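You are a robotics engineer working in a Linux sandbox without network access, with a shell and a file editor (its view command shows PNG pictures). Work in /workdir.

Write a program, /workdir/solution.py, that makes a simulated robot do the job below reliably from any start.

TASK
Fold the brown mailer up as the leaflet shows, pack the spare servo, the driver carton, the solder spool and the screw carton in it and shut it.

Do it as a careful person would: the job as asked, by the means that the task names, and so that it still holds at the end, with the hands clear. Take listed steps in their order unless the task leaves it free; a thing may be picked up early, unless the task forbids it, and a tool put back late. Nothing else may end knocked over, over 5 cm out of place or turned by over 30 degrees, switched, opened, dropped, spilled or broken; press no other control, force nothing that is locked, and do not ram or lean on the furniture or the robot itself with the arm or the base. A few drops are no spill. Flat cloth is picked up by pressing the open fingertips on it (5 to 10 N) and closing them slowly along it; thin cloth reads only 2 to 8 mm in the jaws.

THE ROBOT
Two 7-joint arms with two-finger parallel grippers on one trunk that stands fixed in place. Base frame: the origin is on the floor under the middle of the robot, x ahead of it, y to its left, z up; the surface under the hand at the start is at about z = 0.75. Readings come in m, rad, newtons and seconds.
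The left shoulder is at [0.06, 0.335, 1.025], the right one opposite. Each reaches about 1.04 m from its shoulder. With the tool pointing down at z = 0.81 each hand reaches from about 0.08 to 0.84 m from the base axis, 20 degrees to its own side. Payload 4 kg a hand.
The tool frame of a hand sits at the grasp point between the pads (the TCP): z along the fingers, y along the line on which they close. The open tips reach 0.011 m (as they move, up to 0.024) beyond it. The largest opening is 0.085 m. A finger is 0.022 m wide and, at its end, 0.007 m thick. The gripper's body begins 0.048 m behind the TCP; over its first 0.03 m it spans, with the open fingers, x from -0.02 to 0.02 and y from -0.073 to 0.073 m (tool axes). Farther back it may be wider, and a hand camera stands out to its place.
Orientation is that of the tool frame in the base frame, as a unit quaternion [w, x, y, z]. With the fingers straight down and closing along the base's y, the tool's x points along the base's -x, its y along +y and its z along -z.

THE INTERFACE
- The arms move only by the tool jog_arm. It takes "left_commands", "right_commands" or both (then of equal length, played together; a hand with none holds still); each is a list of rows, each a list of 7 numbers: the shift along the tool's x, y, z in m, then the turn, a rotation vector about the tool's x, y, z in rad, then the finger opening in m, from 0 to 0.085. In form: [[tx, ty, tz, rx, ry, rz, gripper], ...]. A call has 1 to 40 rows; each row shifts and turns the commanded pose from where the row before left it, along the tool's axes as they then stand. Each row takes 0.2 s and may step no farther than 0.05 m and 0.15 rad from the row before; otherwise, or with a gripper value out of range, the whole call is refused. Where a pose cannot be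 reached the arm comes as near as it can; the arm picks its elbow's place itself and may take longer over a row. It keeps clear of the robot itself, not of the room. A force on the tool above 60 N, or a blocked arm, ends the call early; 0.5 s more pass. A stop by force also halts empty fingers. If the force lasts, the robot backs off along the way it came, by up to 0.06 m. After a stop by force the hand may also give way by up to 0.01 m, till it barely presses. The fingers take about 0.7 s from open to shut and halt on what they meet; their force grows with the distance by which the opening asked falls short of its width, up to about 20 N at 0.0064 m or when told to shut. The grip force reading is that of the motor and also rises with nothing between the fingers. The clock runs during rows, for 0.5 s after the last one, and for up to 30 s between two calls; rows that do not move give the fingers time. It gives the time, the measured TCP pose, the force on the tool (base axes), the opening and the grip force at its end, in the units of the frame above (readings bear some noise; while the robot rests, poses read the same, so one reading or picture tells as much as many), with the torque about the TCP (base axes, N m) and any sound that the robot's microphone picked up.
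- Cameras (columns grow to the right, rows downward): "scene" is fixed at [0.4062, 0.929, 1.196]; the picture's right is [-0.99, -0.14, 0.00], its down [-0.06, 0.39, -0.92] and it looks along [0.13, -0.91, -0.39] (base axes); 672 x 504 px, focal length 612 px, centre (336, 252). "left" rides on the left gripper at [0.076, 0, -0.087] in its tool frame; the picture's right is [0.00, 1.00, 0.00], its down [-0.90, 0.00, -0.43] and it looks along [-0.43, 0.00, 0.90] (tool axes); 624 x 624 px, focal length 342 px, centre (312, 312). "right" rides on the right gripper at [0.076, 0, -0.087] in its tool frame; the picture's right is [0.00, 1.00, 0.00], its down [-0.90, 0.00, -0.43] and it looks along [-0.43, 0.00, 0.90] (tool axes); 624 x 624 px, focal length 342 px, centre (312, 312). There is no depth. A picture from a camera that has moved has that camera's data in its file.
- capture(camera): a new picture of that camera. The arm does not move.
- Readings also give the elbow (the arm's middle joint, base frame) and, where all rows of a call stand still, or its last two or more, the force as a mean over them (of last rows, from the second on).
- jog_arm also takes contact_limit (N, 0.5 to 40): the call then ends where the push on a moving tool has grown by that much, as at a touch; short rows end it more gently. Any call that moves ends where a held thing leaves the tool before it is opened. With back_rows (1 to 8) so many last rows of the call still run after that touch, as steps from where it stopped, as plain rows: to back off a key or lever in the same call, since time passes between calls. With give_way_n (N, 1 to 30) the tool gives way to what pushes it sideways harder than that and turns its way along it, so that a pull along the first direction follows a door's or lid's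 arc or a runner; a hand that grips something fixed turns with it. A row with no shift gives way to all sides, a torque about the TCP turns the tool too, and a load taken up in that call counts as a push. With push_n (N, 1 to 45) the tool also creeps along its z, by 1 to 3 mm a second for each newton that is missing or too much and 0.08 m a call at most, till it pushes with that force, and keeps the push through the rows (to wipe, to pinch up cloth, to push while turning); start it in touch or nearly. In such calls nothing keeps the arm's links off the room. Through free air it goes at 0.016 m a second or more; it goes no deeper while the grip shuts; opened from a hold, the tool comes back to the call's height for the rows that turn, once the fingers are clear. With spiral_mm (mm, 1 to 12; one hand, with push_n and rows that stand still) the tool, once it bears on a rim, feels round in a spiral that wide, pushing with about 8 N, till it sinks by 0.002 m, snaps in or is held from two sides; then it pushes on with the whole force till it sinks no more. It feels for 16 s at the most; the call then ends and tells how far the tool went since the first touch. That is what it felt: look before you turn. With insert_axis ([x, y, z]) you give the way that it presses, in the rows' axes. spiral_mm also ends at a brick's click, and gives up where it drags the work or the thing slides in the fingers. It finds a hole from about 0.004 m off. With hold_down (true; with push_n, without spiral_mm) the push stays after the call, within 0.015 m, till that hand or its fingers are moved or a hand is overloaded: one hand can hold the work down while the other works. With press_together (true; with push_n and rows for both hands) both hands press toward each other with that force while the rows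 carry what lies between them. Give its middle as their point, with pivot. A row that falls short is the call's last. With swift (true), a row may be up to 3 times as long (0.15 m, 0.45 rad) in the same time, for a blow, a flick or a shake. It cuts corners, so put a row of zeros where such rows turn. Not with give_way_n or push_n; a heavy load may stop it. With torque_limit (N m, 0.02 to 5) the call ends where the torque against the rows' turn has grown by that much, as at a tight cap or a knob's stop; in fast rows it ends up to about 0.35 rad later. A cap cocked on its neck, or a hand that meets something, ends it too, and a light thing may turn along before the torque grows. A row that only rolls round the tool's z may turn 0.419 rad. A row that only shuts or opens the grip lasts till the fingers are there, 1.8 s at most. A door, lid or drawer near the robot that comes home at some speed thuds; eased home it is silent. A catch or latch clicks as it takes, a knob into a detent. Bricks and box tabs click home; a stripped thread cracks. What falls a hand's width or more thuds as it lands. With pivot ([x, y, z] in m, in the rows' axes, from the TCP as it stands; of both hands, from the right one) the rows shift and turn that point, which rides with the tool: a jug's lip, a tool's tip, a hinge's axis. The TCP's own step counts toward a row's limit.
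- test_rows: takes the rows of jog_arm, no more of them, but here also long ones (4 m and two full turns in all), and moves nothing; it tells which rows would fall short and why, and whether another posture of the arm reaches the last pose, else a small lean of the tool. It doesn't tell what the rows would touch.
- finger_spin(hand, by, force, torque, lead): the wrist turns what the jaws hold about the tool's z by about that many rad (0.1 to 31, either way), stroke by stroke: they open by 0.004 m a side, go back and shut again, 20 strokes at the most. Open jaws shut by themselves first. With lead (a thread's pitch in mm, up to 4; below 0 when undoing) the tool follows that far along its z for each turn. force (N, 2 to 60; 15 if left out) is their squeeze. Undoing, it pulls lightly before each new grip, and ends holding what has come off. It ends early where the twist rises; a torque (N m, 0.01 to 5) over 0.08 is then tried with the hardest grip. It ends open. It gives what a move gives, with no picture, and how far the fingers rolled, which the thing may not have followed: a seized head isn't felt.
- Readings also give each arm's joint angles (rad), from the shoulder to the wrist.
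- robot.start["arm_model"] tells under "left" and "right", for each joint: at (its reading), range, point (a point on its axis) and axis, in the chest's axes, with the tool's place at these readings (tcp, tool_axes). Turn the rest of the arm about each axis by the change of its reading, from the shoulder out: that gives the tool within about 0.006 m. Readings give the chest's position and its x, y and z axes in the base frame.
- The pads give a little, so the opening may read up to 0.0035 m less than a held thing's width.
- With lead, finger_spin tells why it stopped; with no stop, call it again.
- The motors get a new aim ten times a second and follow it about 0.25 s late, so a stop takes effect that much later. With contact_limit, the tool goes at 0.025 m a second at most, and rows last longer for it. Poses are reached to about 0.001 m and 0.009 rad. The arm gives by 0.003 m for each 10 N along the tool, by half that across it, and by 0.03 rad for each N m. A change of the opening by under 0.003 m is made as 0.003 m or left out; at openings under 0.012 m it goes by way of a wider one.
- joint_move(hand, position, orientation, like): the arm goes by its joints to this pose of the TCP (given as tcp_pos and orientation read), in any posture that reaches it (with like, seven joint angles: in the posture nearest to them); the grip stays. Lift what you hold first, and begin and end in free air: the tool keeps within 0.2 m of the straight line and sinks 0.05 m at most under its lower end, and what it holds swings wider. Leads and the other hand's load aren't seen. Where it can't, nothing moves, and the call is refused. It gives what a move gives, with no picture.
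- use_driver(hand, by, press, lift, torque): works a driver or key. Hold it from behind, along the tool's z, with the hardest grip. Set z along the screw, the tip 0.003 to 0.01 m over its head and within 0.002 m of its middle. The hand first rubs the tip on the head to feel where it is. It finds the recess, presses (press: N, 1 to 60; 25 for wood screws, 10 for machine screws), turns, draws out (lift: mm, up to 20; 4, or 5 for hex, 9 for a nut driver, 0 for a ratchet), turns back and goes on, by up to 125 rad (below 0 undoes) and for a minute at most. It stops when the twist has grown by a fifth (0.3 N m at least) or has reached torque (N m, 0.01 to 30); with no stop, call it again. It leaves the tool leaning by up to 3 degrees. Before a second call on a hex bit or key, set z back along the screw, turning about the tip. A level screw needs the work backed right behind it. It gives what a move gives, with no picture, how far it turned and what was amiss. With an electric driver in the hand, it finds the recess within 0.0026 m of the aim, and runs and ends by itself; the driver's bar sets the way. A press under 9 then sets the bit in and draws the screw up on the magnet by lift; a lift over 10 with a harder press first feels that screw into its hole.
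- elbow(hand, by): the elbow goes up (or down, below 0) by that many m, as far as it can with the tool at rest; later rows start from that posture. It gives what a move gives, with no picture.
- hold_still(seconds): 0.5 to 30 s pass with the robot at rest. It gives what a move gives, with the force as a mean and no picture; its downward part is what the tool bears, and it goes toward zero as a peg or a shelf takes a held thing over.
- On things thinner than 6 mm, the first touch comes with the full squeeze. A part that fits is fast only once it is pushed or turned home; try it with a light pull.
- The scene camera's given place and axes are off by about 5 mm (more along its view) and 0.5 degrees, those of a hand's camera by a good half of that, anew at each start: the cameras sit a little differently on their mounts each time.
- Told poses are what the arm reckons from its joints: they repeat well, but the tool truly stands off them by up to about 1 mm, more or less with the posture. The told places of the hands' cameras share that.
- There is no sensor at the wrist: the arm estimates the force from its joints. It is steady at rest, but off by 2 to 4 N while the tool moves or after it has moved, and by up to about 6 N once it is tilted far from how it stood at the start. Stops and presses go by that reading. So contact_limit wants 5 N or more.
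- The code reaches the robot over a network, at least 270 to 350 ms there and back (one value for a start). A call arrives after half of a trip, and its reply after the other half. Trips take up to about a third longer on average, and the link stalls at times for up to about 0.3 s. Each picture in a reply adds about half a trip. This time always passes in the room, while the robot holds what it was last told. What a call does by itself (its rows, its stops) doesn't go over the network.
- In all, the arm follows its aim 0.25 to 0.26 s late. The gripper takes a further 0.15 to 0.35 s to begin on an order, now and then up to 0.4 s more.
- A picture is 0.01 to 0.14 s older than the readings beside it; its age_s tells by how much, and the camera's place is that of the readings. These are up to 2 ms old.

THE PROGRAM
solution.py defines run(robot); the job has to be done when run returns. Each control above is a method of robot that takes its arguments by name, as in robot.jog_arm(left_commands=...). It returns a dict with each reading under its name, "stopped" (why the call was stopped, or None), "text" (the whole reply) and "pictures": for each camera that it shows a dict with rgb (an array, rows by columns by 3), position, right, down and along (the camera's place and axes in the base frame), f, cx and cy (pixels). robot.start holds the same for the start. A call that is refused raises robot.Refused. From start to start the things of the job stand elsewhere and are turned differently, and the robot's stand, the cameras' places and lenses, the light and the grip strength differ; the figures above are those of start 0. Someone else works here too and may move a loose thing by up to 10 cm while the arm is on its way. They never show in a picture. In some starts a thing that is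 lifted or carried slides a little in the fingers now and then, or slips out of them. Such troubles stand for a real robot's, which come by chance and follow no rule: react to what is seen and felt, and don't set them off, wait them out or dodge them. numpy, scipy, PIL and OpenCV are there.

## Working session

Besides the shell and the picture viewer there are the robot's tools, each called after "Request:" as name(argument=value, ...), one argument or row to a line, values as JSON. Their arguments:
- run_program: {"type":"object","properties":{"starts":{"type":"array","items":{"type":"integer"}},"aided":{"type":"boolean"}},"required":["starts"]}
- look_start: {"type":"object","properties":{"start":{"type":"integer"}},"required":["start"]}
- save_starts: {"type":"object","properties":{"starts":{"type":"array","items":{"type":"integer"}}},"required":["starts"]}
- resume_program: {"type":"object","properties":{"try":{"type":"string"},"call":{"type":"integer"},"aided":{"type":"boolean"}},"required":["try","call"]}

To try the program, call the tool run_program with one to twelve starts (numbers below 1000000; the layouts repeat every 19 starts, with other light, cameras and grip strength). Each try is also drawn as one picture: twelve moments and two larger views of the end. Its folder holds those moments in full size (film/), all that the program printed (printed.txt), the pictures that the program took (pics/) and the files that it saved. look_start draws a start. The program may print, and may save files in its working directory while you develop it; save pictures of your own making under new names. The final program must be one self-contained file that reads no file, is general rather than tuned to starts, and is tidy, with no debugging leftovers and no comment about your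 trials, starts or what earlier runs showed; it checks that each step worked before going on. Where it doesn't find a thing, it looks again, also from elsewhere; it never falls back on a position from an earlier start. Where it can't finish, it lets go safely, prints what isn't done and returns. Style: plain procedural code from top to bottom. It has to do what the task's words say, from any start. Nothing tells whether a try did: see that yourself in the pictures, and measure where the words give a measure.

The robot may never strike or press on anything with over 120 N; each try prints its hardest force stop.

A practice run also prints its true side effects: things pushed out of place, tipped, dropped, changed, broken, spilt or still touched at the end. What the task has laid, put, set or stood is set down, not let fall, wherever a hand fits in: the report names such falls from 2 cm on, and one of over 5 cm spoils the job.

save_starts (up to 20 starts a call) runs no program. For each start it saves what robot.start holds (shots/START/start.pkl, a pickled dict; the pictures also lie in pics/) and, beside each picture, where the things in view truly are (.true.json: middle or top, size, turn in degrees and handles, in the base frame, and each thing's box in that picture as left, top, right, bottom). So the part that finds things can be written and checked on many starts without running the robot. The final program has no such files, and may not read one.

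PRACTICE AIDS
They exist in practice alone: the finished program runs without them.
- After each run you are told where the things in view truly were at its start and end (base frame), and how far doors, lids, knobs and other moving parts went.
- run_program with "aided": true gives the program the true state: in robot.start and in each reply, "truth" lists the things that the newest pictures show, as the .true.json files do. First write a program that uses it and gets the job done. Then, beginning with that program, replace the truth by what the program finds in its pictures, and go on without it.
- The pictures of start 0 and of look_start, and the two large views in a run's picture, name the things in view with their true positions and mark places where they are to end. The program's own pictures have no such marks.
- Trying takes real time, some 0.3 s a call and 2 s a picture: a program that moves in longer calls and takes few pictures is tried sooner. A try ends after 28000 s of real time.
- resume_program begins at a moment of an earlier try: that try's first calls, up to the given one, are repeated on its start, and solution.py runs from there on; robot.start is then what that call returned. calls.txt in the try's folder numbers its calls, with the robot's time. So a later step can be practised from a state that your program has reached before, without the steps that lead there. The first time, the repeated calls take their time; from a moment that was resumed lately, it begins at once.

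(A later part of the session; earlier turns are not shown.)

Request:
run_program(
  starts=[1,5,7,8,9,10,11,13],
  aided=true,
)

```text
start 1: the program ran to its end; ended at 886 s after 379 calls; force stops 0; side effects: none; picture: runs/060_start1/film.png
truly, at the start (base frame, m): brown mailer middle [0.367, 0.246, 0.751], turned -114.0 degrees; spare servo middle [0.368, -0.221, 0.766], turned 168.0 degrees; brown mailer inside top [0.371, 0.244, 0.753], turned -114.0 degrees; driver carton middle [0.286, -0.205, 0.764], turned 168.0 degrees; solder spool middle [0.386, -0.133, 0.765], turned 168.0 degrees; screw carton middle [0.304, -0.116, 0.764], turned 168.0 degrees; picking board middle [0.336, -0.169, 0.753], turned 168.0 degrees; brown mailer back wall middle [0.443, 0.212, 0.751], turned to -0.0 degrees (shut 90.0, open 0.0); brown mailer right back ear middle [0.399, 0.118, 0.751], turned to 0.0 degrees (shut 90.0, open 0.0); brown mailer right outer wall middle [0.321, 0.144, 0.751], turned to -0.0 degrees (shut 90.0, open 0.0); brown mailer lid middle [0.517, 0.178, 0.751], turned to -0.0 degrees (shut 90.0, open 0.0); brown mailer left back ear middle [0.484, 0.307, 0.751], turned to 0.0 degrees (shut 90.0, open 0.0); brown mailer right lid wing middle [0.479, 0.093, 0.751], turned to 0.0 degrees (shut 90.0, open 0.0); brown mailer front wall middle [0.292, 0.28, 0.751], turned to 0.0 degrees (shut 90.0, open 0.0); brown mailer left outer wall middle [0.413, 0.349, 0.751], turned to -0.0 degrees (shut 90.0, open 0.0); brown mailer right wall top middle [0.307, 0.114, 0.751], turned to 0.0 degrees (shut 90.0, open 0.0)
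truly, at the end (base frame, m): brown mailer right wall top middle [0.38, 0.093, 0.81], turned to 80.5 degrees (shut 90.0, open 0.0); brown mailer left wall top middle [0.377, 0.253, 0.81], turned to 80.6 degrees (shut 90.0, open 0.0); brown mailer left front ear middle [0.346, 0.253, 0.779], turned to 89.5 degrees (shut 90.0, open 0.0); brown mailer right outer wall middle [0.38, 0.09, 0.781], turned to 89.6 degrees (shut 90.0, open 0.0); brown mailer left outer wall middle [0.377, 0.257, 0.781], turned to 89.6 degrees (shut 90.0, open 0.0); brown mailer right inner wall middle [0.38, 0.097, 0.782], turned to 98.7 degrees (shut 90.0, open 0.0); brown mailer right lid wing middle [0.381, 0.104, 0.786], turned to 97.9 degrees (shut 90.0, open 0.0); brown mailer left inner wall middle [0.377, 0.25, 0.782], turned to 98.6 degrees (shut 90.0, open 0.0); brown mailer left lid wing middle [0.378, 0.242, 0.786], turned to 98.2 degrees (shut 90.0, open 0.0); brown mailer lid middle [0.379, 0.173, 0.807], turned to 91.2 degrees (shut 90.0, open 0.0); brown mailer front wall middle [0.324, 0.172, 0.78], turned to 89.1 degrees (shut 90.0, open 0.0); brown mailer tuck flap middle [0.327, 0.172, 0.779], turned to 88.3 degrees (shut 90.0, open 0.0); picking board middle [0.336, -0.169, 0.753], turned 168.0 degrees; brown mailer back wall middle [0.432, 0.175, 0.781], turned to 91.3 degrees (shut 90.0, open 0.0); mailer leaflet middle [0.751, 0.224, 0.883], turned -99.0 degrees
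truly, parts that move: brown mailer back wall turns from 90 (shut) to 0 (open) degrees: -0 at the start, -0 to 155 on the way, 91.3 at the end; brown mailer right back ear turns from 90 (shut) to 0 (open) degrees: 0 at the start, -54.4 to 147.2 on the way, 89.5 at the end; brown mailer right outer wall turns from 90 (shut) to 0 (open) degrees: -0 at the start, -0 to 90.4 on the way, 89.6 at the end; brown mailer lid turns from 90 (shut) to 0 (open) degrees: -0 at the start, -41.1 to 91.2 on the way, 91.2 at the end; brown mailer left back ear turns from 90 (shut) to 0 (open) degrees: 0 at the start, -54.4 to 149 on the way, 89.5 at the end; brown mailer right lid wing turns from 90 (shut) to 0 (open) degrees: 0 at the start, 0 to 172 on the way, 97.9 at the end; brown mailer front wall turns from 90 (shut) to 0 (open) degrees: 0 at the start, 0 to 148.6 on the way, 89.1 at the end; brown mailer left outer wall turns from 90 (shut) to 0 (open) degrees: -0 at the start, -0 to 90.4 on the way, 89.6 at the end

start 5: the program ran to its end; ended at 782 s after 334 calls; force stops 0; side effects: none; picture: runs/060_start5/film.png
truly, at the start (base frame, m): brown mailer middle [0.39, 0.251, 0.751], turned -92.0 degrees; spare servo middle [0.503, -0.059, 0.766], turned -87.0 degrees; brown mailer inside top [0.394, 0.251, 0.753], turned -92.0 degrees; driver carton middle [0.507, -0.143, 0.764], turned -87.0 degrees; solder spool middle [0.413, -0.064, 0.765], turned -87.0 degrees; screw carton middle [0.417, -0.148, 0.764], turned -87.0 degrees; brown mailer left lid wing middle [0.558, 0.339, 0.751], turned to 0.0 degrees (shut 90.0, open 0.0); brown mailer left back ear middle [0.475, 0.352, 0.751], turned to 0.0 degrees (shut 90.0, open 0.0); brown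 mailer lid middle [0.554, 0.246, 0.751], turned to -0.0 degrees (shut 90.0, open 0.0); brown mailer back wall middle [0.473, 0.248, 0.751], turned to -0.0 degrees (shut 90.0, open 0.0); brown mailer tuck flap middle [0.632, 0.244, 0.751], turned to -0.0 degrees (shut 90.0, open 0.0); brown mailer left outer wall middle [0.393, 0.363, 0.751], turned to -0.0 degrees (shut 90.0, open 0.0); brown mailer left wall top middle [0.394, 0.396, 0.751], turned to 0.0 degrees (shut 90.0, open 0.0); picking board middle [0.46, -0.103, 0.753], turned -87.0 degrees; brown mailer left inner wall middle [0.395, 0.427, 0.751], turned to 0.0 degrees (shut 90.0, open 0.0); brown mailer right lid wing middle [0.553, 0.153, 0.751], turned to 0.0 degrees (shut 90.0, open 0.0)
truly, at the end (base frame, m): brown mailer right wall top middle [0.38, 0.09, 0.81], turned to 80.0 degrees (shut 90.0, open 0.0); brown mailer left wall top middle [0.378, 0.25, 0.81], turned to 80.6 degrees (shut 90.0, open 0.0); brown mailer right front ear middle [0.349, 0.09, 0.78], turned to 89.5 degrees (shut 90.0, open 0.0); brown mailer right outer wall middle [0.38, 0.087, 0.781], turned to 89.6 degrees (shut 90.0, open 0.0); brown mailer left front ear middle [0.348, 0.25, 0.78], turned to 89.5 degrees (shut 90.0, open 0.0); brown mailer left outer wall middle [0.378, 0.254, 0.781], turned to 89.6 degrees (shut 90.0, open 0.0); brown mailer right inner wall middle [0.38, 0.094, 0.782], turned to 99.2 degrees (shut 90.0, open 0.0); brown mailer right lid wing middle [0.38, 0.101, 0.786], turned to 97.8 degrees (shut 90.0, open 0.0); brown mailer left inner wall middle [0.378, 0.246, 0.782], turned to 98.6 degrees (shut 90.0, open 0.0); brown mailer left lid wing middle [0.379, 0.239, 0.786], turned to 98.2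 degrees (shut 90.0, open 0.0); brown mailer lid middle [0.379, 0.17, 0.807], turned to 91.2 degrees (shut 90.0, open 0.0); picking board middle [0.46, -0.103, 0.753], turned -87.0 degrees; brown mailer front wall middle [0.325, 0.17, 0.78], turned to 89.0 degrees (shut 90.0, open 0.0); brown mailer tuck flap middle [0.328, 0.17, 0.779], turned to 88.4 degrees (shut 90.0, open 0.0); brown mailer back wall middle [0.433, 0.171, 0.781], turned to 91.3 degrees (shut 90.0, open 0.0)
truly, parts that move: brown mailer left lid wing turns from 90 (shut) to 0 (open) degrees: 0 at the start, 0 to 172 on the way, 98.2 at the end; brown mailer left back ear turns from 90 (shut) to 0 (open) degrees: 0 at the start, -50.1 to 147.4 on the way, 89.5 at the end; brown mailer lid turns from 90 (shut) to 0 (open) degrees: -0 at the start, -40 to 91.2 on the way, 91.2 at the end; brown mailer back wall turns from 90 (shut) to 0 (open) degrees: -0 at the start, -0 to 153.7 on the way, 91.3 at the end; brown mailer tuck flap turns from 90 (shut) to 0 (open) degrees: -0 at the start, -33.4 to 112.3 on the way, 88.4 at the end; brown mailer left outer wall turns from 90 (shut) to 0 (open) degrees: -0 at the start, -0 to 90.4 on the way, 89.6 at the end; brown mailer left wall top turns from 90 (shut) to 0 (open) degrees: 0 at the start, 0 to 99.4 on the way, 80.6 at the end; brown mailer left inner wall turns from 90 (shut) to 0 (open) degrees: 0 at the start, 0 to 107.7 on the way, 98.6 at the end

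start 7: the program ran to its end; ended at 876 s after 388 calls; force stops 0; side effects: none; picture: runs/060_start7/film.png
truly, at the start (base frame, m): brown mailer middle [0.322, 0.162, 0.751], turned -108.0 degrees; spare servo middle [0.457, -0.166, 0.766], turned 160.0 degrees; brown mailer inside top [0.325, 0.161, 0.753], turned -108.0 degrees; driver carton middle [0.378, -0.136, 0.764], turned 160.0 degrees; solder spool middle [0.488, -0.081, 0.765], turned 160.0 degrees; screw carton middle [0.409, -0.052, 0.764], turned 160.0 degrees; brown mailer left back ear middle [0.432, 0.235, 0.751], turned to 0.0 degrees (shut 90.0, open 0.0); brown mailer left lid wing middle [0.508, 0.199, 0.751], turned to 0.0 degrees (shut 90.0, open 0.0); brown mailer left wall top middle [0.368, 0.3, 0.751], turned to 0.0 degrees (shut 90.0, open 0.0); brown mailer left inner wall middle [0.378, 0.33, 0.751], turned to 0.0 degrees (shut 90.0, open 0.0); brown mailer left outer wall middle [0.357, 0.269, 0.751], turned to -0.0 degrees (shut 90.0, open 0.0); picking board middle [0.433, -0.109, 0.753], turned 160.0 degrees; brown mailer back wall middle [0.401, 0.136, 0.751], turned to -0.0 degrees (shut 90.0, open 0.0); brown mailer lid middle [0.478, 0.11, 0.751], turned to -0.0 degrees (shut 90.0, open 0.0); mailer leaflet middle [0.75, 0.238, 0.883], turned -90.0 degrees; brown mailer left front ear middle [0.277, 0.287, 0.751], turned to -0.0 degrees (shut 90.0, open 0.0)
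truly, at the end (base frame, m): brown mailer middle [0.38, 0.316, 0.751], turned -89.0 degrees; spare servo middle [0.402, 0.346, 0.763], turned -91.0 degrees; brown mailer inside top [0.384, 0.316, 0.753], turned -89.0 degrees; driver carton middle [0.39, -0.127, 0.764], turned 153.0 degrees; solder spool middle [0.506, -0.085, 0.765], turned 153.0 degrees; screw carton middle [0.431, -0.047, 0.764], turned 153.0 degrees; brown mailer tuck flap middle [0.494, 0.318, 0.916], turned to 52.3 degrees (shut 90.0, open 0.0); brown mailer left lid wing middle [0.451, 0.386, 0.864], turned to 98.2 degrees (shut 90.0, open 0.0); brown mailer lid middle [0.468, 0.317, 0.851], turned to -37.8 degrees (shut 90.0, open 0.0); brown mailer right lid wing middle [0.453, 0.248, 0.864], turned to 97.9 degrees (shut 90.0, open 0.0); brown mailer left wall top middle [0.379, 0.397, 0.81], turned to 80.6 degrees (shut 90.0, open 0.0); brown mailer left inner wall middle [0.379, 0.393, 0.782], turned to 98.6 degrees (shut 90.0, open 0.0); brown mailer left outer wall middle [0.379, 0.4, 0.781], turned to 89.6 degrees (shut 90.0, open 0.0); brown mailer back wall middle [0.435, 0.317, 0.781], turned to 89.3 degrees (shut 90.0, open 0.0); brown mailer right wall top middle [0.381, 0.236, 0.81], turned to 80.6 degrees (shut 90.0, open 0.0); brown mailer front wall middle [0.327, 0.316, 0.78], turned to 90.4 degrees (shut 90.0, open 0.0)
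truly, parts that move: brown mailer left back ear turns from 90 (shut) to 0 (open) degrees: 0 at the start, -53.7 to 147.3 on the way, 89.5 at the end; brown mailer left lid wing turns from 90 (shut) to 0 (open) degrees: 0 at the start, 0 to 172 on the way, 98.2 at the end; brown mailer left wall top turns from 90 (shut) to 0 (open) degrees: 0 at the start, 0 to 99.3 on the way, 80.6 at the end; brown mailer left inner wall turns from 90 (shut) to 0 (open) degrees: 0 at the start, 0 to 109.3 on the way, 98.6 at the end; brown mailer left outer wall turns from 90 (shut) to 0 (open) degrees: -0 at the start, -0 to 90.4 on the way, 89.6 at the end; brown mailer back wall turns from 90 (shut) to 0 (open) degrees: -0 at the start, -0 to 154.7 on the way, 89.3 at the end; brown mailer lid turns from 90 (shut) to 0 (open) degrees: -0 at the start, -40.4 to 7.4 on the way, -37.8 at the end; brown mailer left front ear turns from 90 (shut) to 0 (open) degrees: -0 at the start, -27.6 to 153.9 on the way, 89.5 at the end
While trying to pack the spare servo: a pose is out of reach
While trying to pack the spare servo: a pose is out of reach
While trying to pack the spare servo: a pose is out of reach
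While trying to pack the spare servo: a pose is out of reach

start 8: the program ran to its end; ended at 756 s after 335 calls; force stops 0; side effects: none; picture: runs/060_start8/film.png
truly, at the start (base frame, m): brown mailer middle [0.403, 0.184, 0.751], turned -50.0 degrees; spare servo middle [0.431, -0.074, 0.766], turned -90.0 degrees; brown mailer inside top [0.406, 0.186, 0.753], turned -50.0 degrees; driver carton middle [0.432, -0.158, 0.764], turned -90.0 degrees; solder spool middle [0.341, -0.075, 0.765], turned -90.0 degrees; screw carton middle [0.342, -0.159, 0.764], turned -90.0 degrees; brown mailer back wall middle [0.467, 0.237, 0.751], turned to -0.0 degrees (shut 90.0, open 0.0); brown mailer right back ear middle [0.532, 0.156, 0.751], turned to 0.0 degrees (shut 90.0, open 0.0); brown mailer lid middle [0.53, 0.289, 0.751], turned to -0.0 degrees (shut 90.0, open 0.0); picking board middle [0.387, -0.117, 0.753], turned -90.0 degrees; brown mailer right lid wing middle [0.59, 0.217, 0.751], turned to 0.0 degrees (shut 90.0, open 0.0); brown mailer right outer wall middle [0.475, 0.097, 0.751], turned to -0.0 degrees (shut 90.0, open 0.0); brown mailer right wall top middle [0.496, 0.072, 0.751], turned to 0.0 degrees (shut 90.0, open 0.0); brown mailer left back ear middle [0.4, 0.316, 0.751], turned to 0.0 degrees (shut 90.0, open 0.0); brown mailer left lid wing middle [0.471, 0.361, 0.751], turned to 0.0 degrees (shut 90.0, open 0.0); brown mailer tuck flap middle [0.59, 0.338, 0.751], turned to -0.0 degrees (shut 90.0, open 0.0)
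truly, at the end (base frame, m): brown mailer right wall top middle [0.382, 0.092, 0.81], turned to 80.1 degrees (shut 90.0, open 0.0); brown mailer left wall top middle [0.377, 0.252, 0.81], turned to 80.6 degrees (shut 90.0, open 0.0); brown mailer right front ear middle [0.351, 0.091, 0.78], turned to 89.5 degrees (shut 90.0, open 0.0); brown mailer left front ear middle [0.346, 0.251, 0.78], turned to 89.5 degrees (shut 90.0, open 0.0); brown mailer right outer wall middle [0.382, 0.089, 0.781], turned to 89.6 degrees (shut 90.0, open 0.0); brown mailer left outer wall middle [0.377, 0.256, 0.781], turned to 89.6 degrees (shut 90.0, open 0.0); brown mailer right inner wall middle [0.382, 0.096, 0.782], turned to 99.1 degrees (shut 90.0, open 0.0); brown mailer right lid wing middle [0.382, 0.103, 0.786], turned to 97.9 degrees (shut 90.0, open 0.0); brown mailer left inner wall middle [0.377, 0.249, 0.782], turned to 98.6 degrees (shut 90.0, open 0.0); brown mailer left lid wing middle [0.378, 0.241, 0.786], turned to 98.2 degrees (shut 90.0, open 0.0); picking board middle [0.387, -0.117, 0.753], turned -90.0 degrees; brown mailer lid middle [0.38, 0.172, 0.807], turned to 91.2 degrees (shut 90.0, open 0.0); brown mailer front wall middle [0.325, 0.171, 0.78], turned to 88.7 degrees (shut 90.0, open 0.0); brown mailer tuck flap middle [0.328, 0.171, 0.779], turned to 88.3 degrees (shut 90.0, open 0.0); brown mailer back wall middle [0.433, 0.174, 0.781], turned to 91.3 degrees (shut 90.0, open 0.0)
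truly, parts that move: brown mailer back wall turns from 90 (shut) to 0 (open) degrees: -0 at the start, -0 to 154.3 on the way, 91.3 at the end; brown mailer right back ear turns from 90 (shut) to 0 (open) degrees: 0 at the start, -52.1 to 149.1 on the way, 89.5 at the end; brown mailer lid turns from 90 (shut) to 0 (open) degrees: -0 at the start, -39.8 to 91.2 on the way, 91.2 at the end; brown mailer right lid wing turns from 90 (shut) to 0 (open) degrees: 0 at the start, 0 to 172 on the way, 97.9 at the end; brown mailer right outer wall turns from 90 (shut) to 0 (open) degrees: -0 at the start, -0.1 to 90.5 on the way, 89.6 at the end; brown mailer right wall top turns from 90 (shut) to 0 (open) degrees: 0 at the start, -0.5 to 99.2 on the way, 80.1 at the end; brown mailer left back ear turns from 90 (shut) to 0 (open) degrees: 0 at the start, -52.1 to 148.6 on the way, 89.5 at the end; brown mailer left lid wing turns from 90 (shut) to 0 (open) degrees: 0 at the start, 0 to 172 on the way, 98.2 at the end

start 9: the program ran to its end; ended at 776 s after 346 calls; force stops 0; side effects: none; picture: runs/060_start9/film.png
truly, at the start (base frame, m): brown mailer middle [0.455, 0.071, 0.751], turned 4.0 degrees; spare servo middle [0.541, -0.204, 0.766], turned -136.0 degrees; brown mailer inside top [0.455, 0.075, 0.753], turned 4.0 degrees; driver carton middle [0.48, -0.262, 0.764], turned -136.0 degrees; solder spool middle [0.478, -0.139, 0.765], turned -136.0 degrees; screw carton middle [0.418, -0.198, 0.764], turned -136.0 degrees; picking board middle [0.479, -0.201, 0.753], turned -136.0 degrees; orange t-shirt middle [0.665, -0.464, 0.789], its own corners (two of the hem, then the upper outer ends) [[0.67, -0.383, 0.756],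 [0.688, -0.459, 0.755], [0.567, -0.48, 0.755], [0.738, -0.403, 0.757]], the middle of its top edge [0.613, -0.556, 0.756], 17% lying open; shirt tub middle [0.655, -0.455, 0.79], turned -180.0 degrees; brown mailer back wall middle [0.449, 0.154, 0.751], turned to -0.0 degrees (shut 90.0, open 0.0); brown mailer front wall middle [0.461, -0.011, 0.751], turned to 0.0 degrees (shut 90.0, open 0.0); brown mailer left outer wall middle [0.343, 0.063, 0.751], turned to -0.0 degrees (shut 90.0, open 0.0); brown mailer right outer wall middle [0.567, 0.08, 0.751], turned to -0.0 degrees (shut 90.0, open 0.0); brown mailer left back ear middle [0.345, 0.145, 0.751], turned to 0.0 degrees (shut 90.0, open 0.0); brown mailer right back ear middle [0.552, 0.161, 0.751], turned to 0.0 degrees (shut 90.0, open 0.0); brown mailer left front ear middle [0.358, -0.018, 0.751], turned to -0.0 degrees (shut 90.0, open 0.0)
truly, at the end (base frame, m): brown mailer right wall top middle [0.381, 0.092, 0.81], turned to 80.4 degrees (shut 90.0, open 0.0); brown mailer left wall top middle [0.379, 0.252, 0.81], turned to 80.5 degrees (shut 90.0, open 0.0); brown mailer right front ear middle [0.35, 0.092, 0.779], turned to 89.5 degrees (shut 90.0, open 0.0); brown mailer left outer wall middle [0.379, 0.256, 0.781], turned to 89.6 degrees (shut 90.0, open 0.0); brown mailer right outer wall middle [0.381, 0.089, 0.781], turned to 89.6 degrees (shut 90.0, open 0.0); brown mailer right inner wall middle [0.381, 0.096, 0.782], turned to 98.8 degrees (shut 90.0, open 0.0); brown mailer left inner wall middle [0.379, 0.249, 0.782], turned to 98.7 degrees (shut 90.0, open 0.0); brown mailer right lid wing middle [0.381, 0.103, 0.786], turned to 97.6 degrees (shut 90.0, open 0.0); brown mailer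 left lid wing middle [0.38, 0.241, 0.786], turned to 97.9 degrees (shut 90.0, open 0.0); brown mailer lid middle [0.38, 0.172, 0.807], turned to 91.2 degrees (shut 90.0, open 0.0); brown mailer front wall middle [0.326, 0.172, 0.78], turned to 89.1 degrees (shut 90.0, open 0.0); brown mailer tuck flap middle [0.329, 0.172, 0.779], turned to 88.3 degrees (shut 90.0, open 0.0); brown mailer back wall middle [0.433, 0.173, 0.781], turned to 91.3 degrees (shut 90.0, open 0.0); picking board middle [0.479, -0.201, 0.753], turned -136.0 degrees
truly, parts that move: brown mailer back wall turns from 90 (shut) to 0 (open) degrees: -0 at the start, -0 to 153.4 on the way, 91.3 at the end; brown mailer front wall turns from 90 (shut) to 0 (open) degrees: 0 at the start, 0 to 146.6 on the way, 89.1 at the end; brown mailer left outer wall turns from 90 (shut) to 0 (open) degrees: -0 at the start, -0 to 90.5 on the way, 89.6 at the end; brown mailer right outer wall turns from 90 (shut) to 0 (open) degrees: -0 at the start, -0.3 to 90.4 on the way, 89.6 at the end; brown mailer left back ear turns from 90 (shut) to 0 (open) degrees: 0 at the start, -48.9 to 148.8 on the way, 89.5 at the end; brown mailer right back ear turns from 90 (shut) to 0 (open) degrees: 0 at the start, -48.9 to 150.1 on the way, 89.5 at the end; brown mailer left front ear turns from 90 (shut) to 0 (open) degrees: -0 at the start, -27.9 to 151.6 on the way, 89.5 at the end; brown mailer right front ear turns from 90 (shut) to 0 (open) degrees: -0 at the start, -27.9 to 149.3 on the way, 89.5 at the end

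start 10: the program ran to its end; ended at 844 s after 376 calls; force stops 0; side effects: none; picture: runs/060_start10/film.png
truly, at the start (base frame, m): brown mailer middle [0.33, 0.033, 0.751], turned -115.0 degrees; spare servo middle [0.267, -0.248, 0.766], turned 23.0 degrees; brown mailer inside top [0.333, 0.031, 0.753], turned -115.0 degrees; driver carton middle [0.344, -0.215, 0.764], turned 23.0 degrees; solder spool middle [0.302, -0.331, 0.765], turned 23.0 degrees; screw carton middle [0.379, -0.298, 0.764], turned 23.0 degrees; orange t-shirt middle [0.615, -0.514, 0.789], its own corners (two of the hem, then the upper outer ends) [[0.62, -0.433, 0.756], [0.638, -0.509, 0.755], [0.517, -0.53, 0.755], [0.688, -0.453, 0.757]], the middle of its top edge [0.563, -0.606, 0.756], 17% lying open; brown mailer back wall middle [0.405, -0.003, 0.751], turned to -0.0 degrees (shut 90.0, open 0.0); brown mailer right back ear middle [0.359, -0.096, 0.751], turned to 0.0 degrees (shut 90.0, open 0.0); shirt tub middle [0.605, -0.505, 0.79], turned -180.0 degrees; brown mailer right outer wall middle [0.282, -0.069, 0.751], turned to -0.0 degrees (shut 90.0, open 0.0); brown mailer lid middle [0.479, -0.037, 0.751], turned to -0.0 degrees (shut 90.0, open 0.0); brown mailer right lid wing middle [0.439, -0.122, 0.751], turned to 0.0 degrees (shut 90.0, open 0.0); brown mailer right wall top middle [0.268, -0.098, 0.751], turned to 0.0 degrees (shut 90.0, open 0.0); brown mailer left back ear middle [0.448, 0.092, 0.751], turned to 0.0 degrees (shut 90.0, open 0.0); brown mailer right inner wall middle [0.254, -0.127, 0.751], turned to 0.0 degrees (shut 90.0, open 0.0)
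truly, at the end (base frame, m): brown mailer right wall top middle [0.379, 0.091, 0.81], turned to 80.0 degrees (shut 90.0, open 0.0); brown mailer left wall top middle [0.376, 0.251, 0.81], turned to 80.5 degrees (shut 90.0, open 0.0); brown mailer right front ear middle [0.349, 0.09, 0.78], turned to 89.5 degrees (shut 90.0, open 0.0); brown mailer left front ear middle [0.345, 0.251, 0.78], turned to 89.5 degrees (shut 90.0, open 0.0); brown mailer left outer wall middle [0.376, 0.255, 0.781], turned to 89.6 degrees (shut 90.0, open 0.0); brown mailer right outer wall middle [0.379, 0.088, 0.781], turned to 89.6 degrees (shut 90.0, open 0.0); brown mailer right inner wall middle [0.379, 0.095, 0.782], turned to 99.2 degrees (shut 90.0, open 0.0); brown mailer left inner wall middle [0.376, 0.247, 0.782], turned to 98.7 degrees (shut 90.0, open 0.0); brown mailer right lid wing middle [0.38, 0.102, 0.786], turned to 97.9 degrees (shut 90.0, open 0.0); brown mailer left lid wing middle [0.377, 0.24, 0.786], turned to 98.0 degrees (shut 90.0, open 0.0); brown mailer lid middle [0.378, 0.171, 0.807], turned to 91.2 degrees (shut 90.0, open 0.0); brown mailer front wall middle [0.323, 0.17, 0.78], turned to 89.0 degrees (shut 90.0, open 0.0); brown mailer tuck flap middle [0.326, 0.17, 0.779], turned to 88.4 degrees (shut 90.0, open 0.0); brown mailer back wall middle [0.431, 0.172, 0.781], turned to 91.3 degrees (shut 90.0, open 0.0); mailer leaflet middle [0.748, 0.024, 0.883], turned -88.0 degrees; lead board middle [0.706, 0.568, 0.753], turned 0.0 degrees
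truly, parts that move: brown mailer back wall turns from 90 (shut) to 0 (open) degrees: -0 at the start, -0 to 154.4 on the way, 91.3 at the end; brown mailer right back ear turns from 90 (shut) to 0 (open) degrees: 0 at the start, -52.4 to 149.6 on the way, 89.5 at the end; brown mailer right outer wall turns from 90 (shut) to 0 (open) degrees: -0 at the start, -0 to 90.5 on the way, 89.6 at the end; brown mailer lid turns from 90 (shut) to 0 (open) degrees: -0 at the start, -41.1 to 91.2 on the way, 91.2 at the end; brown mailer right lid wing turns from 90 (shut) to 0 (open) degrees: 0 at the start, 0 to 172 on the way, 97.9 at the end; brown mailer right wall top turns from 90 (shut) to 0 (open) degrees: 0 at the start, -0.5 to 99 on the way, 80 at the end; brown mailer left back ear turns from 90 (shut) to 0 (open) degrees: 0 at the start, -52.4 to 148.5 on the way, 89.5 at the end; brown mailer right inner wall turns from 90 (shut) to 0 (open) degrees: 0 at the start, 0 to 110 on the way, 99.2 at the end

start 11: the program ran to its end; ended at 884 s after 388 calls; force stops 0; side effects: none; picture: runs/060_start11/film.png
truly, at the start (base frame, m): brown mailer middle [0.367, 0.148, 0.751], turned -123.0 degrees; spare servo middle [0.514, -0.151, 0.766], turned -90.0 degrees; brown mailer inside top [0.37, 0.145, 0.753], turned -123.0 degrees; driver carton middle [0.514, -0.235, 0.764], turned -90.0 degrees; solder spool middle [0.424, -0.151, 0.765], turned -90.0 degrees; screw carton middle [0.424, -0.235, 0.764], turned -90.0 degrees; picking board middle [0.469, -0.193, 0.753], turned -90.0 degrees; brown mailer back wall middle [0.437, 0.102, 0.751], turned to -0.0 degrees (shut 90.0, open 0.0); brown mailer left back ear middle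 [0.492, 0.19, 0.751], turned to 0.0 degrees (shut 90.0, open 0.0); brown mailer lid middle [0.505, 0.057, 0.751], turned to -0.0 degrees (shut 90.0, open 0.0); brown mailer left lid wing middle [0.556, 0.135, 0.751], turned to 0.0 degrees (shut 90.0, open 0.0); brown mailer left outer wall middle [0.429, 0.242, 0.751], turned to -0.0 degrees (shut 90.0, open 0.0); brown mailer right back ear middle [0.379, 0.016, 0.751], turned to 0.0 degrees (shut 90.0, open 0.0); brown mailer right lid wing middle [0.454, -0.021, 0.751], turned to 0.0 degrees (shut 90.0, open 0.0); brown mailer left wall top middle [0.446, 0.269, 0.751], turned to 0.0 degrees (shut 90.0, open 0.0); orange t-shirt middle [0.665, -0.464, 0.789], its own corners (two of the hem, then the upper outer ends) [[0.67, -0.383, 0.756], [0.688, -0.459, 0.755], [0.567, -0.48, 0.755], [0.738, -0.403, 0.757]], the middle of its top edge [0.613, -0.556, 0.756], 17% lying open
truly, at the end (base frame, m): brown mailer middle [0.374, 0.315, 0.751], turned -90.0 degrees; spare servo middle [0.398, 0.344, 0.763], turned -90.0 degrees; brown mailer inside top [0.378, 0.315, 0.753], turned -90.0 degrees; driver carton middle [0.514, -0.235, 0.764], turned -90.0 degrees; solder spool middle [0.424, -0.151, 0.765], turned -90.0 degrees; screw carton middle [0.424, -0.235, 0.764], turned -90.0 degrees; brown mailer tuck flap middle [0.488, 0.315, 0.916], turned to 51.9 degrees (shut 90.0, open 0.0); brown mailer left lid wing middle [0.445, 0.384, 0.864], turned to 98.2 degrees (shut 90.0, open 0.0); brown mailer lid middle [0.461, 0.315, 0.851], turned to -37.5 degrees (shut 90.0, open 0.0); brown mailer right lid wing middle [0.446, 0.246, 0.864], turned to 99.4 degrees (shut 90.0, open 0.0); brown mailer left wall top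 middle [0.374, 0.395, 0.81], turned to 80.5 degrees (shut 90.0, open 0.0); brown mailer left inner wall middle [0.374, 0.391, 0.782], turned to 98.7 degrees (shut 90.0, open 0.0); brown mailer left outer wall middle [0.374, 0.398, 0.781], turned to 89.6 degrees (shut 90.0, open 0.0); brown mailer back wall middle [0.429, 0.315, 0.781], turned to 89.4 degrees (shut 90.0, open 0.0); brown mailer right wall top middle [0.375, 0.235, 0.81], turned to 80.6 degrees (shut 90.0, open 0.0); brown mailer front wall middle [0.32, 0.315, 0.78], turned to 90.3 degrees (shut 90.0, open 0.0)
truly, parts that move: brown mailer back wall turns from 90 (shut) to 0 (open) degrees: -0 at the start, -0 to 153.8 on the way, 89.4 at the end; brown mailer left back ear turns from 90 (shut) to 0 (open) degrees: 0 at the start, -50.4 to 147.7 on the way, 89.5 at the end; brown mailer lid turns from 90 (shut) to 0 (open) degrees: -0 at the start, -40.3 to 6.6 on the way, -37.5 at the end; brown mailer left lid wing turns from 90 (shut) to 0 (open) degrees: 0 at the start, 0 to 172 on the way, 98.2 at the end; brown mailer left outer wall turns from 90 (shut) to 0 (open) degrees: -0 at the start, -0 to 90.4 on the way, 89.6 at the end; brown mailer right back ear turns from 90 (shut) to 0 (open) degrees: 0 at the start, -50.4 to 148.3 on the way, 89.5 at the end; brown mailer right lid wing turns from 90 (shut) to 0 (open) degrees: 0 at the start, 0 to 172 on the way, 99.4 at the end; brown mailer left wall top turns from 90 (shut) to 0 (open) degrees: 0 at the start, 0 to 99.2 on the way, 80.5 at the end
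While trying to pack the spare servo: a pose is out of reach
While trying to pack the spare servo: a pose is out of reach
While trying to pack the spare servo: a pose is out of reach
While trying to pack the spare servo: a pose is out of reach

start 13: the program ran to its end; ended at 961 s after 417 calls; force stops 0; side effects: none; picture: runs/060_start13/film.png
truly, at the start (base frame, m): brown mailer middle [0.35, 0.163, 0.751], turned 28.0 degrees; spare servo middle [0.285, -0.27, 0.766], turned 95.0 degrees; brown mailer inside top [0.348, 0.167, 0.753], turned 28.0 degrees; driver carton middle [0.278, -0.187, 0.764], turned 95.0 degrees; solder spool middle [0.374, -0.263, 0.765], turned 95.0 degrees; screw carton middle [0.368, -0.179, 0.764], turned 95.0 degrees; brown mailer right front ear middle [0.479, 0.139, 0.751], turned to -0.0 degrees (shut 90.0, open 0.0); brown mailer right wall top middle [0.478, 0.231, 0.751], turned to 0.0 degrees (shut 90.0, open 0.0); brown mailer right inner wall middle [0.506, 0.246, 0.751], turned to 0.0 degrees (shut 90.0, open 0.0); brown mailer right outer wall middle [0.449, 0.216, 0.751], turned to -0.0 degrees (shut 90.0, open 0.0); brown mailer front wall middle [0.388, 0.09, 0.751], turned to 0.0 degrees (shut 90.0, open 0.0); brown mailer right back ear middle [0.403, 0.284, 0.751], turned to 0.0 degrees (shut 90.0, open 0.0); picking board middle [0.326, -0.225, 0.753], turned 95.0 degrees; mailer leaflet middle [0.757, 0.031, 0.883], turned -80.0 degrees; orange t-shirt middle [0.615, -0.464, 0.789], its own corners (two of the hem, then the upper outer ends) [[0.62, -0.383, 0.756], [0.638, -0.459, 0.755], [0.517, -0.48, 0.755], [0.688, -0.403, 0.757]], the middle of its top edge [0.563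, -0.556, 0.756], 17% lying open; shirt tub middle [0.605, -0.455, 0.79], turned -180.0 degrees
truly, at the end (base frame, m): brown mailer right wall top middle [0.383, 0.089, 0.81], turned to 80.5 degrees (shut 90.0, open 0.0); brown mailer left wall top middle [0.38, 0.249, 0.81], turned to 80.7 degrees (shut 90.0, open 0.0); brown mailer right outer wall middle [0.383, 0.086, 0.781], turned to 89.6 degrees (shut 90.0, open 0.0); brown mailer left front ear middle [0.349, 0.249, 0.779], turned to 89.5 degrees (shut 90.0, open 0.0); brown mailer left outer wall middle [0.38, 0.253, 0.781], turned to 89.6 degrees (shut 90.0, open 0.0); brown mailer right inner wall middle [0.383, 0.093, 0.782], turned to 98.7 degrees (shut 90.0, open 0.0); brown mailer right lid wing middle [0.383, 0.1, 0.786], turned to 98.1 degrees (shut 90.0, open 0.0); brown mailer left inner wall middle [0.38, 0.246, 0.782], turned to 98.5 degrees (shut 90.0, open 0.0); brown mailer left lid wing middle [0.381, 0.238, 0.786], turned to 98.4 degrees (shut 90.0, open 0.0); brown mailer lid middle [0.382, 0.169, 0.807], turned to 91.2 degrees (shut 90.0, open 0.0); brown mailer front wall middle [0.327, 0.168, 0.78], turned to 89.1 degrees (shut 90.0, open 0.0); brown mailer tuck flap middle [0.33, 0.168, 0.779], turned to 88.3 degrees (shut 90.0, open 0.0); brown mailer back wall middle [0.435, 0.17, 0.781], turned to 91.3 degrees (shut 90.0, open 0.0); picking board middle [0.326, -0.225, 0.753], turned 95.0 degrees; mailer leaflet middle [0.757, 0.031, 0.883], turned -80.0 degrees
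truly, parts that move: brown mailer right front ear turns from 90 (shut) to 0 (open) degrees: -0 at the start, -27.9 to 151.1 on the way, 89.5 at the end; brown mailer right wall top turns from 90 (shut) to 0 (open) degrees: 0 at the start, -0.6 to 99.6 on the way, 80.5 at the end; brown mailer right inner wall turns from 90 (shut) to 0 (open) degrees: 0 at the start, 0 to 109.2 on the way, 98.7 at the end; brown mailer right outer wall turns from 90 (shut) to 0 (open) degrees: -0 at the start, -0 to 90.5 on the way, 89.6 at the end; brown mailer front wall turns from 90 (shut) to 0 (open) degrees: 0 at the start, 0 to 146.7 on the way, 89.1 at the end; brown mailer right back ear turns from 90 (shut) to 0 (open) degrees: 0 at the start, -56.2 to 151.1 on the way, 89.5 at the end; brown mailer left front ear turns from 90 (shut) to 0 (open) degrees: -0 at the start, -27.9 to 151.6 on the way, 89.5 at the end; brown mailer back wall turns from 90 (shut) to 0 (open) degrees: -0 at the start, -0 to 155.5 on the way, 91.3 at the end
```

```bash
cd /workdir; cat lg.py; for s in 7 11; do echo == $s; sed -n '/^#8/,$p' runs/060_start$s/log.txt | cut -c1-220 | head -40; done; for s in 1 5 8 9 10 13; do echo == $s; grep -E "^#|TROUBLE|!!|MOVED|END|ELBOW" runs/060_start$s/log.txt | cut -c1-150 | sed -E 's/^(#[0-9]+) .* t=/\1:/' | tr '\n' ' '; echo; done
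```

```text
import sys,glob,re
for d in sorted(glob.glob(f'runs/{sys.argv[1]}*'),key=lambda s:int(s.split('start')[-1])):
    print('==',d); last=None;n=0
    try: L=open(d+'/log.txt').read().split('\n')
    except: print('no log'); continue
    if len(sys.argv)>2:
        k=[i for i,l in enumerate(L) if l.startswith(f'#{sys.argv[2]} ')]; L=L[k[0]:] if k else L[-4:]
    for l in L:
        l=l.replace(' hand out of reach, approached as far as the arm can','-OOR').replace(' (1 is at the shoulder)','').replace('; the commanded pose is now the measured one','')
        key=re.sub(r'[\d.]+','',l) if l.startswith('   ') else None
        if key and key==last: n+=1; continue
        if n: print(f'      (+{n} alike)')
        n=0; last=key
        if l: print(l[:230])
== 7
#8 fold the left wing and the tuck flap call 210 t=538
 look@213 q0.68 (381,321,-89) BW~88 LID~1 LOW~89 ROW~88 FW~90 err 1.2,0.7,-0.1 | LID=-2 RBE=90
 look@218 q0.95 (375,172,-90) BW~89 LID~-0 LOW~89 ROW~88 err -0.7,-1.9,-0.1 | 
  g fold_wing 7.7
 look@227 q0.98 (376,173,-90) BW~91 LID~-3 LOW~89 ROW~88 LLW~95 err -0.7,-1.1,0.2 | RIW=100
 look@232 q0.99 (375,173,-90) BW~91 LID~-40 LOW~89 ROW~88 TF~56 err -0.7,-1.8,0.2 | 
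 look@236 q0.71 (374,170,-90) BW~87 LID~-37 LOW~87 ROW~75 TF~56 err 1.5,-1.5,0.4 | LLW=98 LWT=81
 look@239 q0.76 (374,171,-90) BW~87 LID~-38 LOW~89 TF~56 FW~91 err 1.1,-2.0,0.3 | 
 look@244 q0.69 (378,317,-90) BW~87 LID~-34 LOW~89 TF~56 err 1.6,0.7,-0.1 | 
   !!256 heard: click, click
  g roll_side 9.3
 look@260 q0.95 (380,316,-89) BW~92 LID~-40 LOW~89 TF~56 ROW~89 err 2.1,-0.4,-0.3 | 
 look@264 q0.75 (380,314,-89) BW~89 LID~-37 LOW~87 TF~56 ROW~88 err 1.6,-0.3,0.2 | RWT=81
#9 pack the spare servo call 264 t=676
  spare @268 r330 err[2.7 2.8] yaw0 L45 m1 f6
  spare @270 r150 err[0.  1.9] yaw0 L49 m1 f6
  spare @273 r60 err[-0.3 -0.8] yaw-1 L51 m1 f6
  lower 0.0 [0.3, -0.1, -0.2]
  g pick_up 53.9
 look@276 q0.99 (379,317,-89) BW~90 LID~-37 LOW~89 TF~56 ROW~90 err -1.0,-1.2,-0.1 | 
   !!280 right hand out of reach, approached as far as the arm can: row 7 (row 7: joint 4 at its end (1 is at the shoulder); short by 0.019 m and 0.0 rad)
  lower 0.0 [-0.2, 0.8, 3.4]
   !!284 right hand out of reach, approached as far as the arm can: row 4 (row 4: joint 4 at its end (1 is at the shoulder); short by 0.019 m and 0.052 rad)
   !!285 right hand out of reach, approached as far as the arm can: row 2 (row 2: joint 4 at its end (1 is at the shoulder); short by 0.021 m and 0.035 rad)
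TROUBLE 285 <run_path>.Trouble: a pose is out of reach
 peek trouble err -1.0,-1.2,-0.1 | LID=-38 l:[-195.8  -44.6  131.4] F[-0.7  2.7 -0.8] g0.0 r:[-16.4  -3.7 113.4] F[-0.3 -0.8 -0.4] g71.9
   !!288 right hand out of reach, approached as far as the arm can: row 2 (row 2: joint 4 at its end (1 is at the shoulder); short by 0.008 m and 0.0 rad)
   !!289 right hand out of reach, approached as far as the arm can: row 2 (row 2: joint 4 at its end (1 is at the shoulder); short by 0.012 m and 0.017 rad)
   !!290 right hand out of reach, approached as far as the arm can: row 1 (row 1: joint 4 at its end (1 is at the shoulder); short by 0.007 m and 0.0 rad)
   !!291 right hand out of reach, approached as far as the arm can: row 1 (row 1: joint 4 at its end (1 is at the shoulder); short by 0.006 m and 0.0 rad)
   !!292 right hand out of reach, approached as far as the arm can: row 1 (row 1: joint 4 at its end (1 is at the shoulder); short by 0.006 m and 0.017 rad)
   !!293 right hand out of reach, approached as far as the arm can: row 1 (row 1: joint 4 at its end (1 is at the shoulder); short by 0.012 m and 0.017 rad)
   !!294 right hand out of reach, approached as far as the arm can: row 1 (row 1: joint 4 at its end (1 is at the shoulder); short by 0.017 m and 0.0 rad)
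   !!295 right hand out of reach, approached as far as the arm can: row 1 (row 1: joint 4 at its end (1 is at the shoulder); short by 0.011 m and 0.0 rad)
   !!296 right hand out of reach, approached as far as the arm can: row 1 (row 1: joint 4 at its end (1 is at the shoulder); short by 0.028 m and 0.017 rad)
   !!298 right hand out of reach, approached as far as the arm can: row 2 (row 2: joint 4 at its end (1 is at the shoulder); short by 0.016 m and 0.0 rad)
   !!299 right hand out of reach, approached as far as the arm can: row 2 (row 2: joint 4 at its end (1 is at the shoulder); short by 0.011 m and 0.0 rad)
   !!300 right hand out of reach, approached as far as the arm can: row 1 (row 1: joint 4 at its end (1 is at the shoulder); short by 0.007 m and 0.0 rad)
   !!301 right hand out of reach, approached as far as the arm can: row 1 (row 1: joint 4 at its end (1 is at the shoulder); short by 0.005 m and 0.0 rad)
   !!302 right hand out of reach, approached as far as the arm can: row 1 (row 1: joint 4 at its end (1 is at the shoulder); short by 0.011 m and 0.017 rad)
== 11
#8 fold the left wing and the tuck flap call 211 t=541
 look@214 q0.94 (377,318,-90) BW~88 LID~-2 LOW~89 ROW~89 FW~90 err -0.4,0.1,-0.5 | RBE=90
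 look@219 q0.97 (377,170,-90) BW~88 LID~-0 LOW~88 ROW~89 err -0.7,0.6,-0.3 | 
  g fold_wing 7.1
 look@228 q0.98 (378,171,-90) BW~91 LID~-3 LOW~89 ROW~89 LLW~95 err -0.7,0.4,-0.1 | BW=90 RIW=100
 look@233 q0.97 (378,171,-90) BW~91 LID~-41 LOW~89 ROW~89 TF~56 err -1.0,-0.3,-0.0 | BW=88
 look@237 q0.87 (378,169,-90) BW~88 LID~-37 LOW~88 ROW~75 TF~56 err -1.2,0.1,-0.4 | LLW=98
 look@240 q0.73 (378,169,-90) BW~87 LID~-37 LOW~89 TF~56 FW~90 err -1.2,0.4,-0.2 | 
 look@245 q0.7 (375,318,-90) BW~88 LID~-38 LOW~89 TF~56 err -0.5,-0.8,0.0 | 
   !!255 heard: click, click
  g roll_side 9.7
 look@261 q0.96 (375,316,-90) BW~94 LID~-41 LOW~89 TF~56 ROW~89 err -0.2,-0.4,0.2 | 
 look@265 q0.99 (375,315,-90) BW~90 LID~-38 LOW~87 TF~56 ROW~88 err -0.3,0.5,0.3 | RWT=81
#9 pack the spare servo call 265 t=678
  spare @269 r330 err[-2.5 -3. ] yaw-0 L46 m1 f6
  spare @272 r150 err[-2.5  1. ] yaw-0 L51 m1 f6
  spare @274 r60 err[-2.5 -2.5] yaw-0 L51 m1 f6
  lower 0.0 [-0.1, -0.8, -0.6]
  g pick_up 54.0
 look@277 q0.99 (374,316,-90) BW~90 LID~-36 LOW~88 TF~56 ROW~89 err -1.4,0.5,0.5 | LID=-38
   !!280 right hand out of reach, approached as far as the arm can: row 7 (row 7: joint 4 at its end (1 is at the shoulder); short by 0.018 m and 0.0 rad)
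  lower 6.1 [-0.3, -2.8, -0.7]
   !!284 right hand out of reach, approached as far as the arm can: row 4 (row 4: joint 4 at its end (1 is at the shoulder); short by 0.019 m and 0.052 rad)
   !!285 right hand out of reach, approached as far as the arm can: row 2 (row 2: joint 4 at its end (1 is at the shoulder); short by 0.02 m and 0.035 rad)
   !!286 right hand out of reach, approached as far as the arm can: row 1 (row 1: joint 4 at its end (1 is at the shoulder); short by 0.011 m and 0.017 rad)
   !!287 right hand out of reach, approached as far as the arm can: row 1 (row 1: joint 4 at its end (1 is at the shoulder); short by 0.026 m and 0.035 rad)
TROUBLE 287 <run_path>.Trouble: a pose is out of reach
 peek trouble err -1.4,0.5,0.5 | TF=52 l:[-194.8  -45.5  130.2] F[ 1.3  1.4 -1.6] g0.0 r:[ -7.4   5.7 130.3] F[ 1.2 -1.1 -2.4] g84.8
   !!289 right hand out of reach, approached as far as the arm can: row 2 (row 2: joint 4 at its end (1 is at the shoulder); short by 0.008 m and 0.0 rad)
   !!290 right hand out of reach, approached as far as the arm can: row 2 (row 2: joint 4 at its end (1 is at the shoulder); short by 0.013 m and 0.017 rad)
   !!291 right hand out of reach, approached as far as the arm can: row 1 (row 1: joint 4 at its end (1 is at the shoulder); short by 0.008 m and 0.017 rad)
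   !!292 right hand out of reach, approached as far as the arm can: row 1 (row 1: joint 4 at its end (1 is at the shoulder); short by 0.007 m and 0.017 rad)
   !!293 right hand out of reach, approached as far as the arm can: row 1 (row 1: joint 4 at its end (1 is at the shoulder); short by 0.006 m and 0.017 rad)
   !!294 right hand out of reach, approached as far as the arm can: row 1 (row 1: joint 4 at its end (1 is at the shoulder); short by 0.012 m and 0.017 rad)
   !!296 right hand out of reach, approached as far as the arm can: row 1 (row 1: joint 4 at its end (1 is at the shoulder); short by 0.021 m and 0.0 rad)
   !!298 right hand out of reach, approached as far as the arm can: row 2 (row 2: joint 4 at its end (1 is at the shoulder); short by 0.016 m and 0.0 rad)
   !!299 right hand out of reach, approached as far as the arm can: row 2 (row 2: joint 4 at its end (1 is at the shoulder); short by 0.011 m and 0.017 rad)
   !!300 right hand out of reach, approached as far as the arm can: row 1 (row 1: joint 4 at its end (1 is at the shoulder); short by 0.007 m and 0.0 rad)
   !!301 right hand out of reach, approached as far as the arm can: row 1 (row 1: joint 4 at its end (1 is at the shoulder); short by 0.006 m and 0.0 rad)
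   !!302 right hand out of reach, approached as far as the arm can: row 1 (row 1: joint 4 at its end (1 is at the shoulder); short by 0.013 m and 0.017 rad)
== 1
#0:0 #1:54 #2:76 #3:185    !!104 stopped in row 3 (right hand): LTT    !!125 stopped in row 3 (right hand): LTT #4:333 #5:384 #6:438    !!190 stopped in row 4 (left hand): LTT #7:506    !!228 heard: click, click #8:604    !!258 heard: click, click #9:670 #10:712 #11:766 #12:799 #13:837 END t= 884.7  [] 
== 5
#0:0 #1:71 #2:91 #3:150    !!93 stopped in row 3 (right hand): LTT #4:269 #5:313 #6:363 #7:429    !!179 heard: click, click #8:526 #9:591 #10:630 #11:665 #12:698 #13:732    !!327 stopped in row 8 (left hand): LTT END t= 780.8  [] 
== 8
#0:0 #1:54 #2:75 #3:134    !!74 stopped in row 3 (right hand): LTT    !!95 stopped in row 3 (right hand): LTT #4:253 #5:300 #6:352 #7:416    !!175 heard: click, click #8:514 #9:576 #10:612 #11:646 #12:677 #13:708 END t= 755.0  [] 
== 9
#0:0 #1:69  look@41 q0.87 (361,154,-88) MOVED  err 0.6,0.3,-0.1 |  #2:106 #3:164    !!105 stopped in row 3 (right hand): LTT #4:278 #5:323 #6:373 #7:437    !!212 heard: click, click #8:532 #9:594 #10:630 #11:666 #12:698 #13:730    !!337 heard: click, click END t= 775.5  [] 
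== 10
#0:0 #1:71    ELBOW 30 [0.0602, -0.3438, 1.4449] #2:94 #3:152    !!96 stopped in row 3 (right hand): LTT #4:271 #5:321 #6:373 #7:435    !!200 heard: click, click #8:531 #9:595 #10:682 #11:721 #12:758 #13:796 END t= 842.8  [] 
== 13
#0:0 #1:58  look@52 q0.95 (336,136,-90) MOVED  err 0.3,1.2,0.2 |  #2:101 #3:162    !!105 stopped in row 3 (right hand): LTT #4:279    !!122 stopped in row 10 (left hand): LTT #5:333 #6:386    !!171 stopped in row 4 (left hand): LTT #7:456    !!200 heard: click, click    !!230 heard: click, click #8:615 #9:679    !!274 stopped in row 2 (right hand): LTT    !!304 stopped in row 2 (right hand): LTT #10:797 #11:835 #12:874 #13:910    !!410 stopped in row 8 (left hand): LTT END t= 959.7  [] 
```

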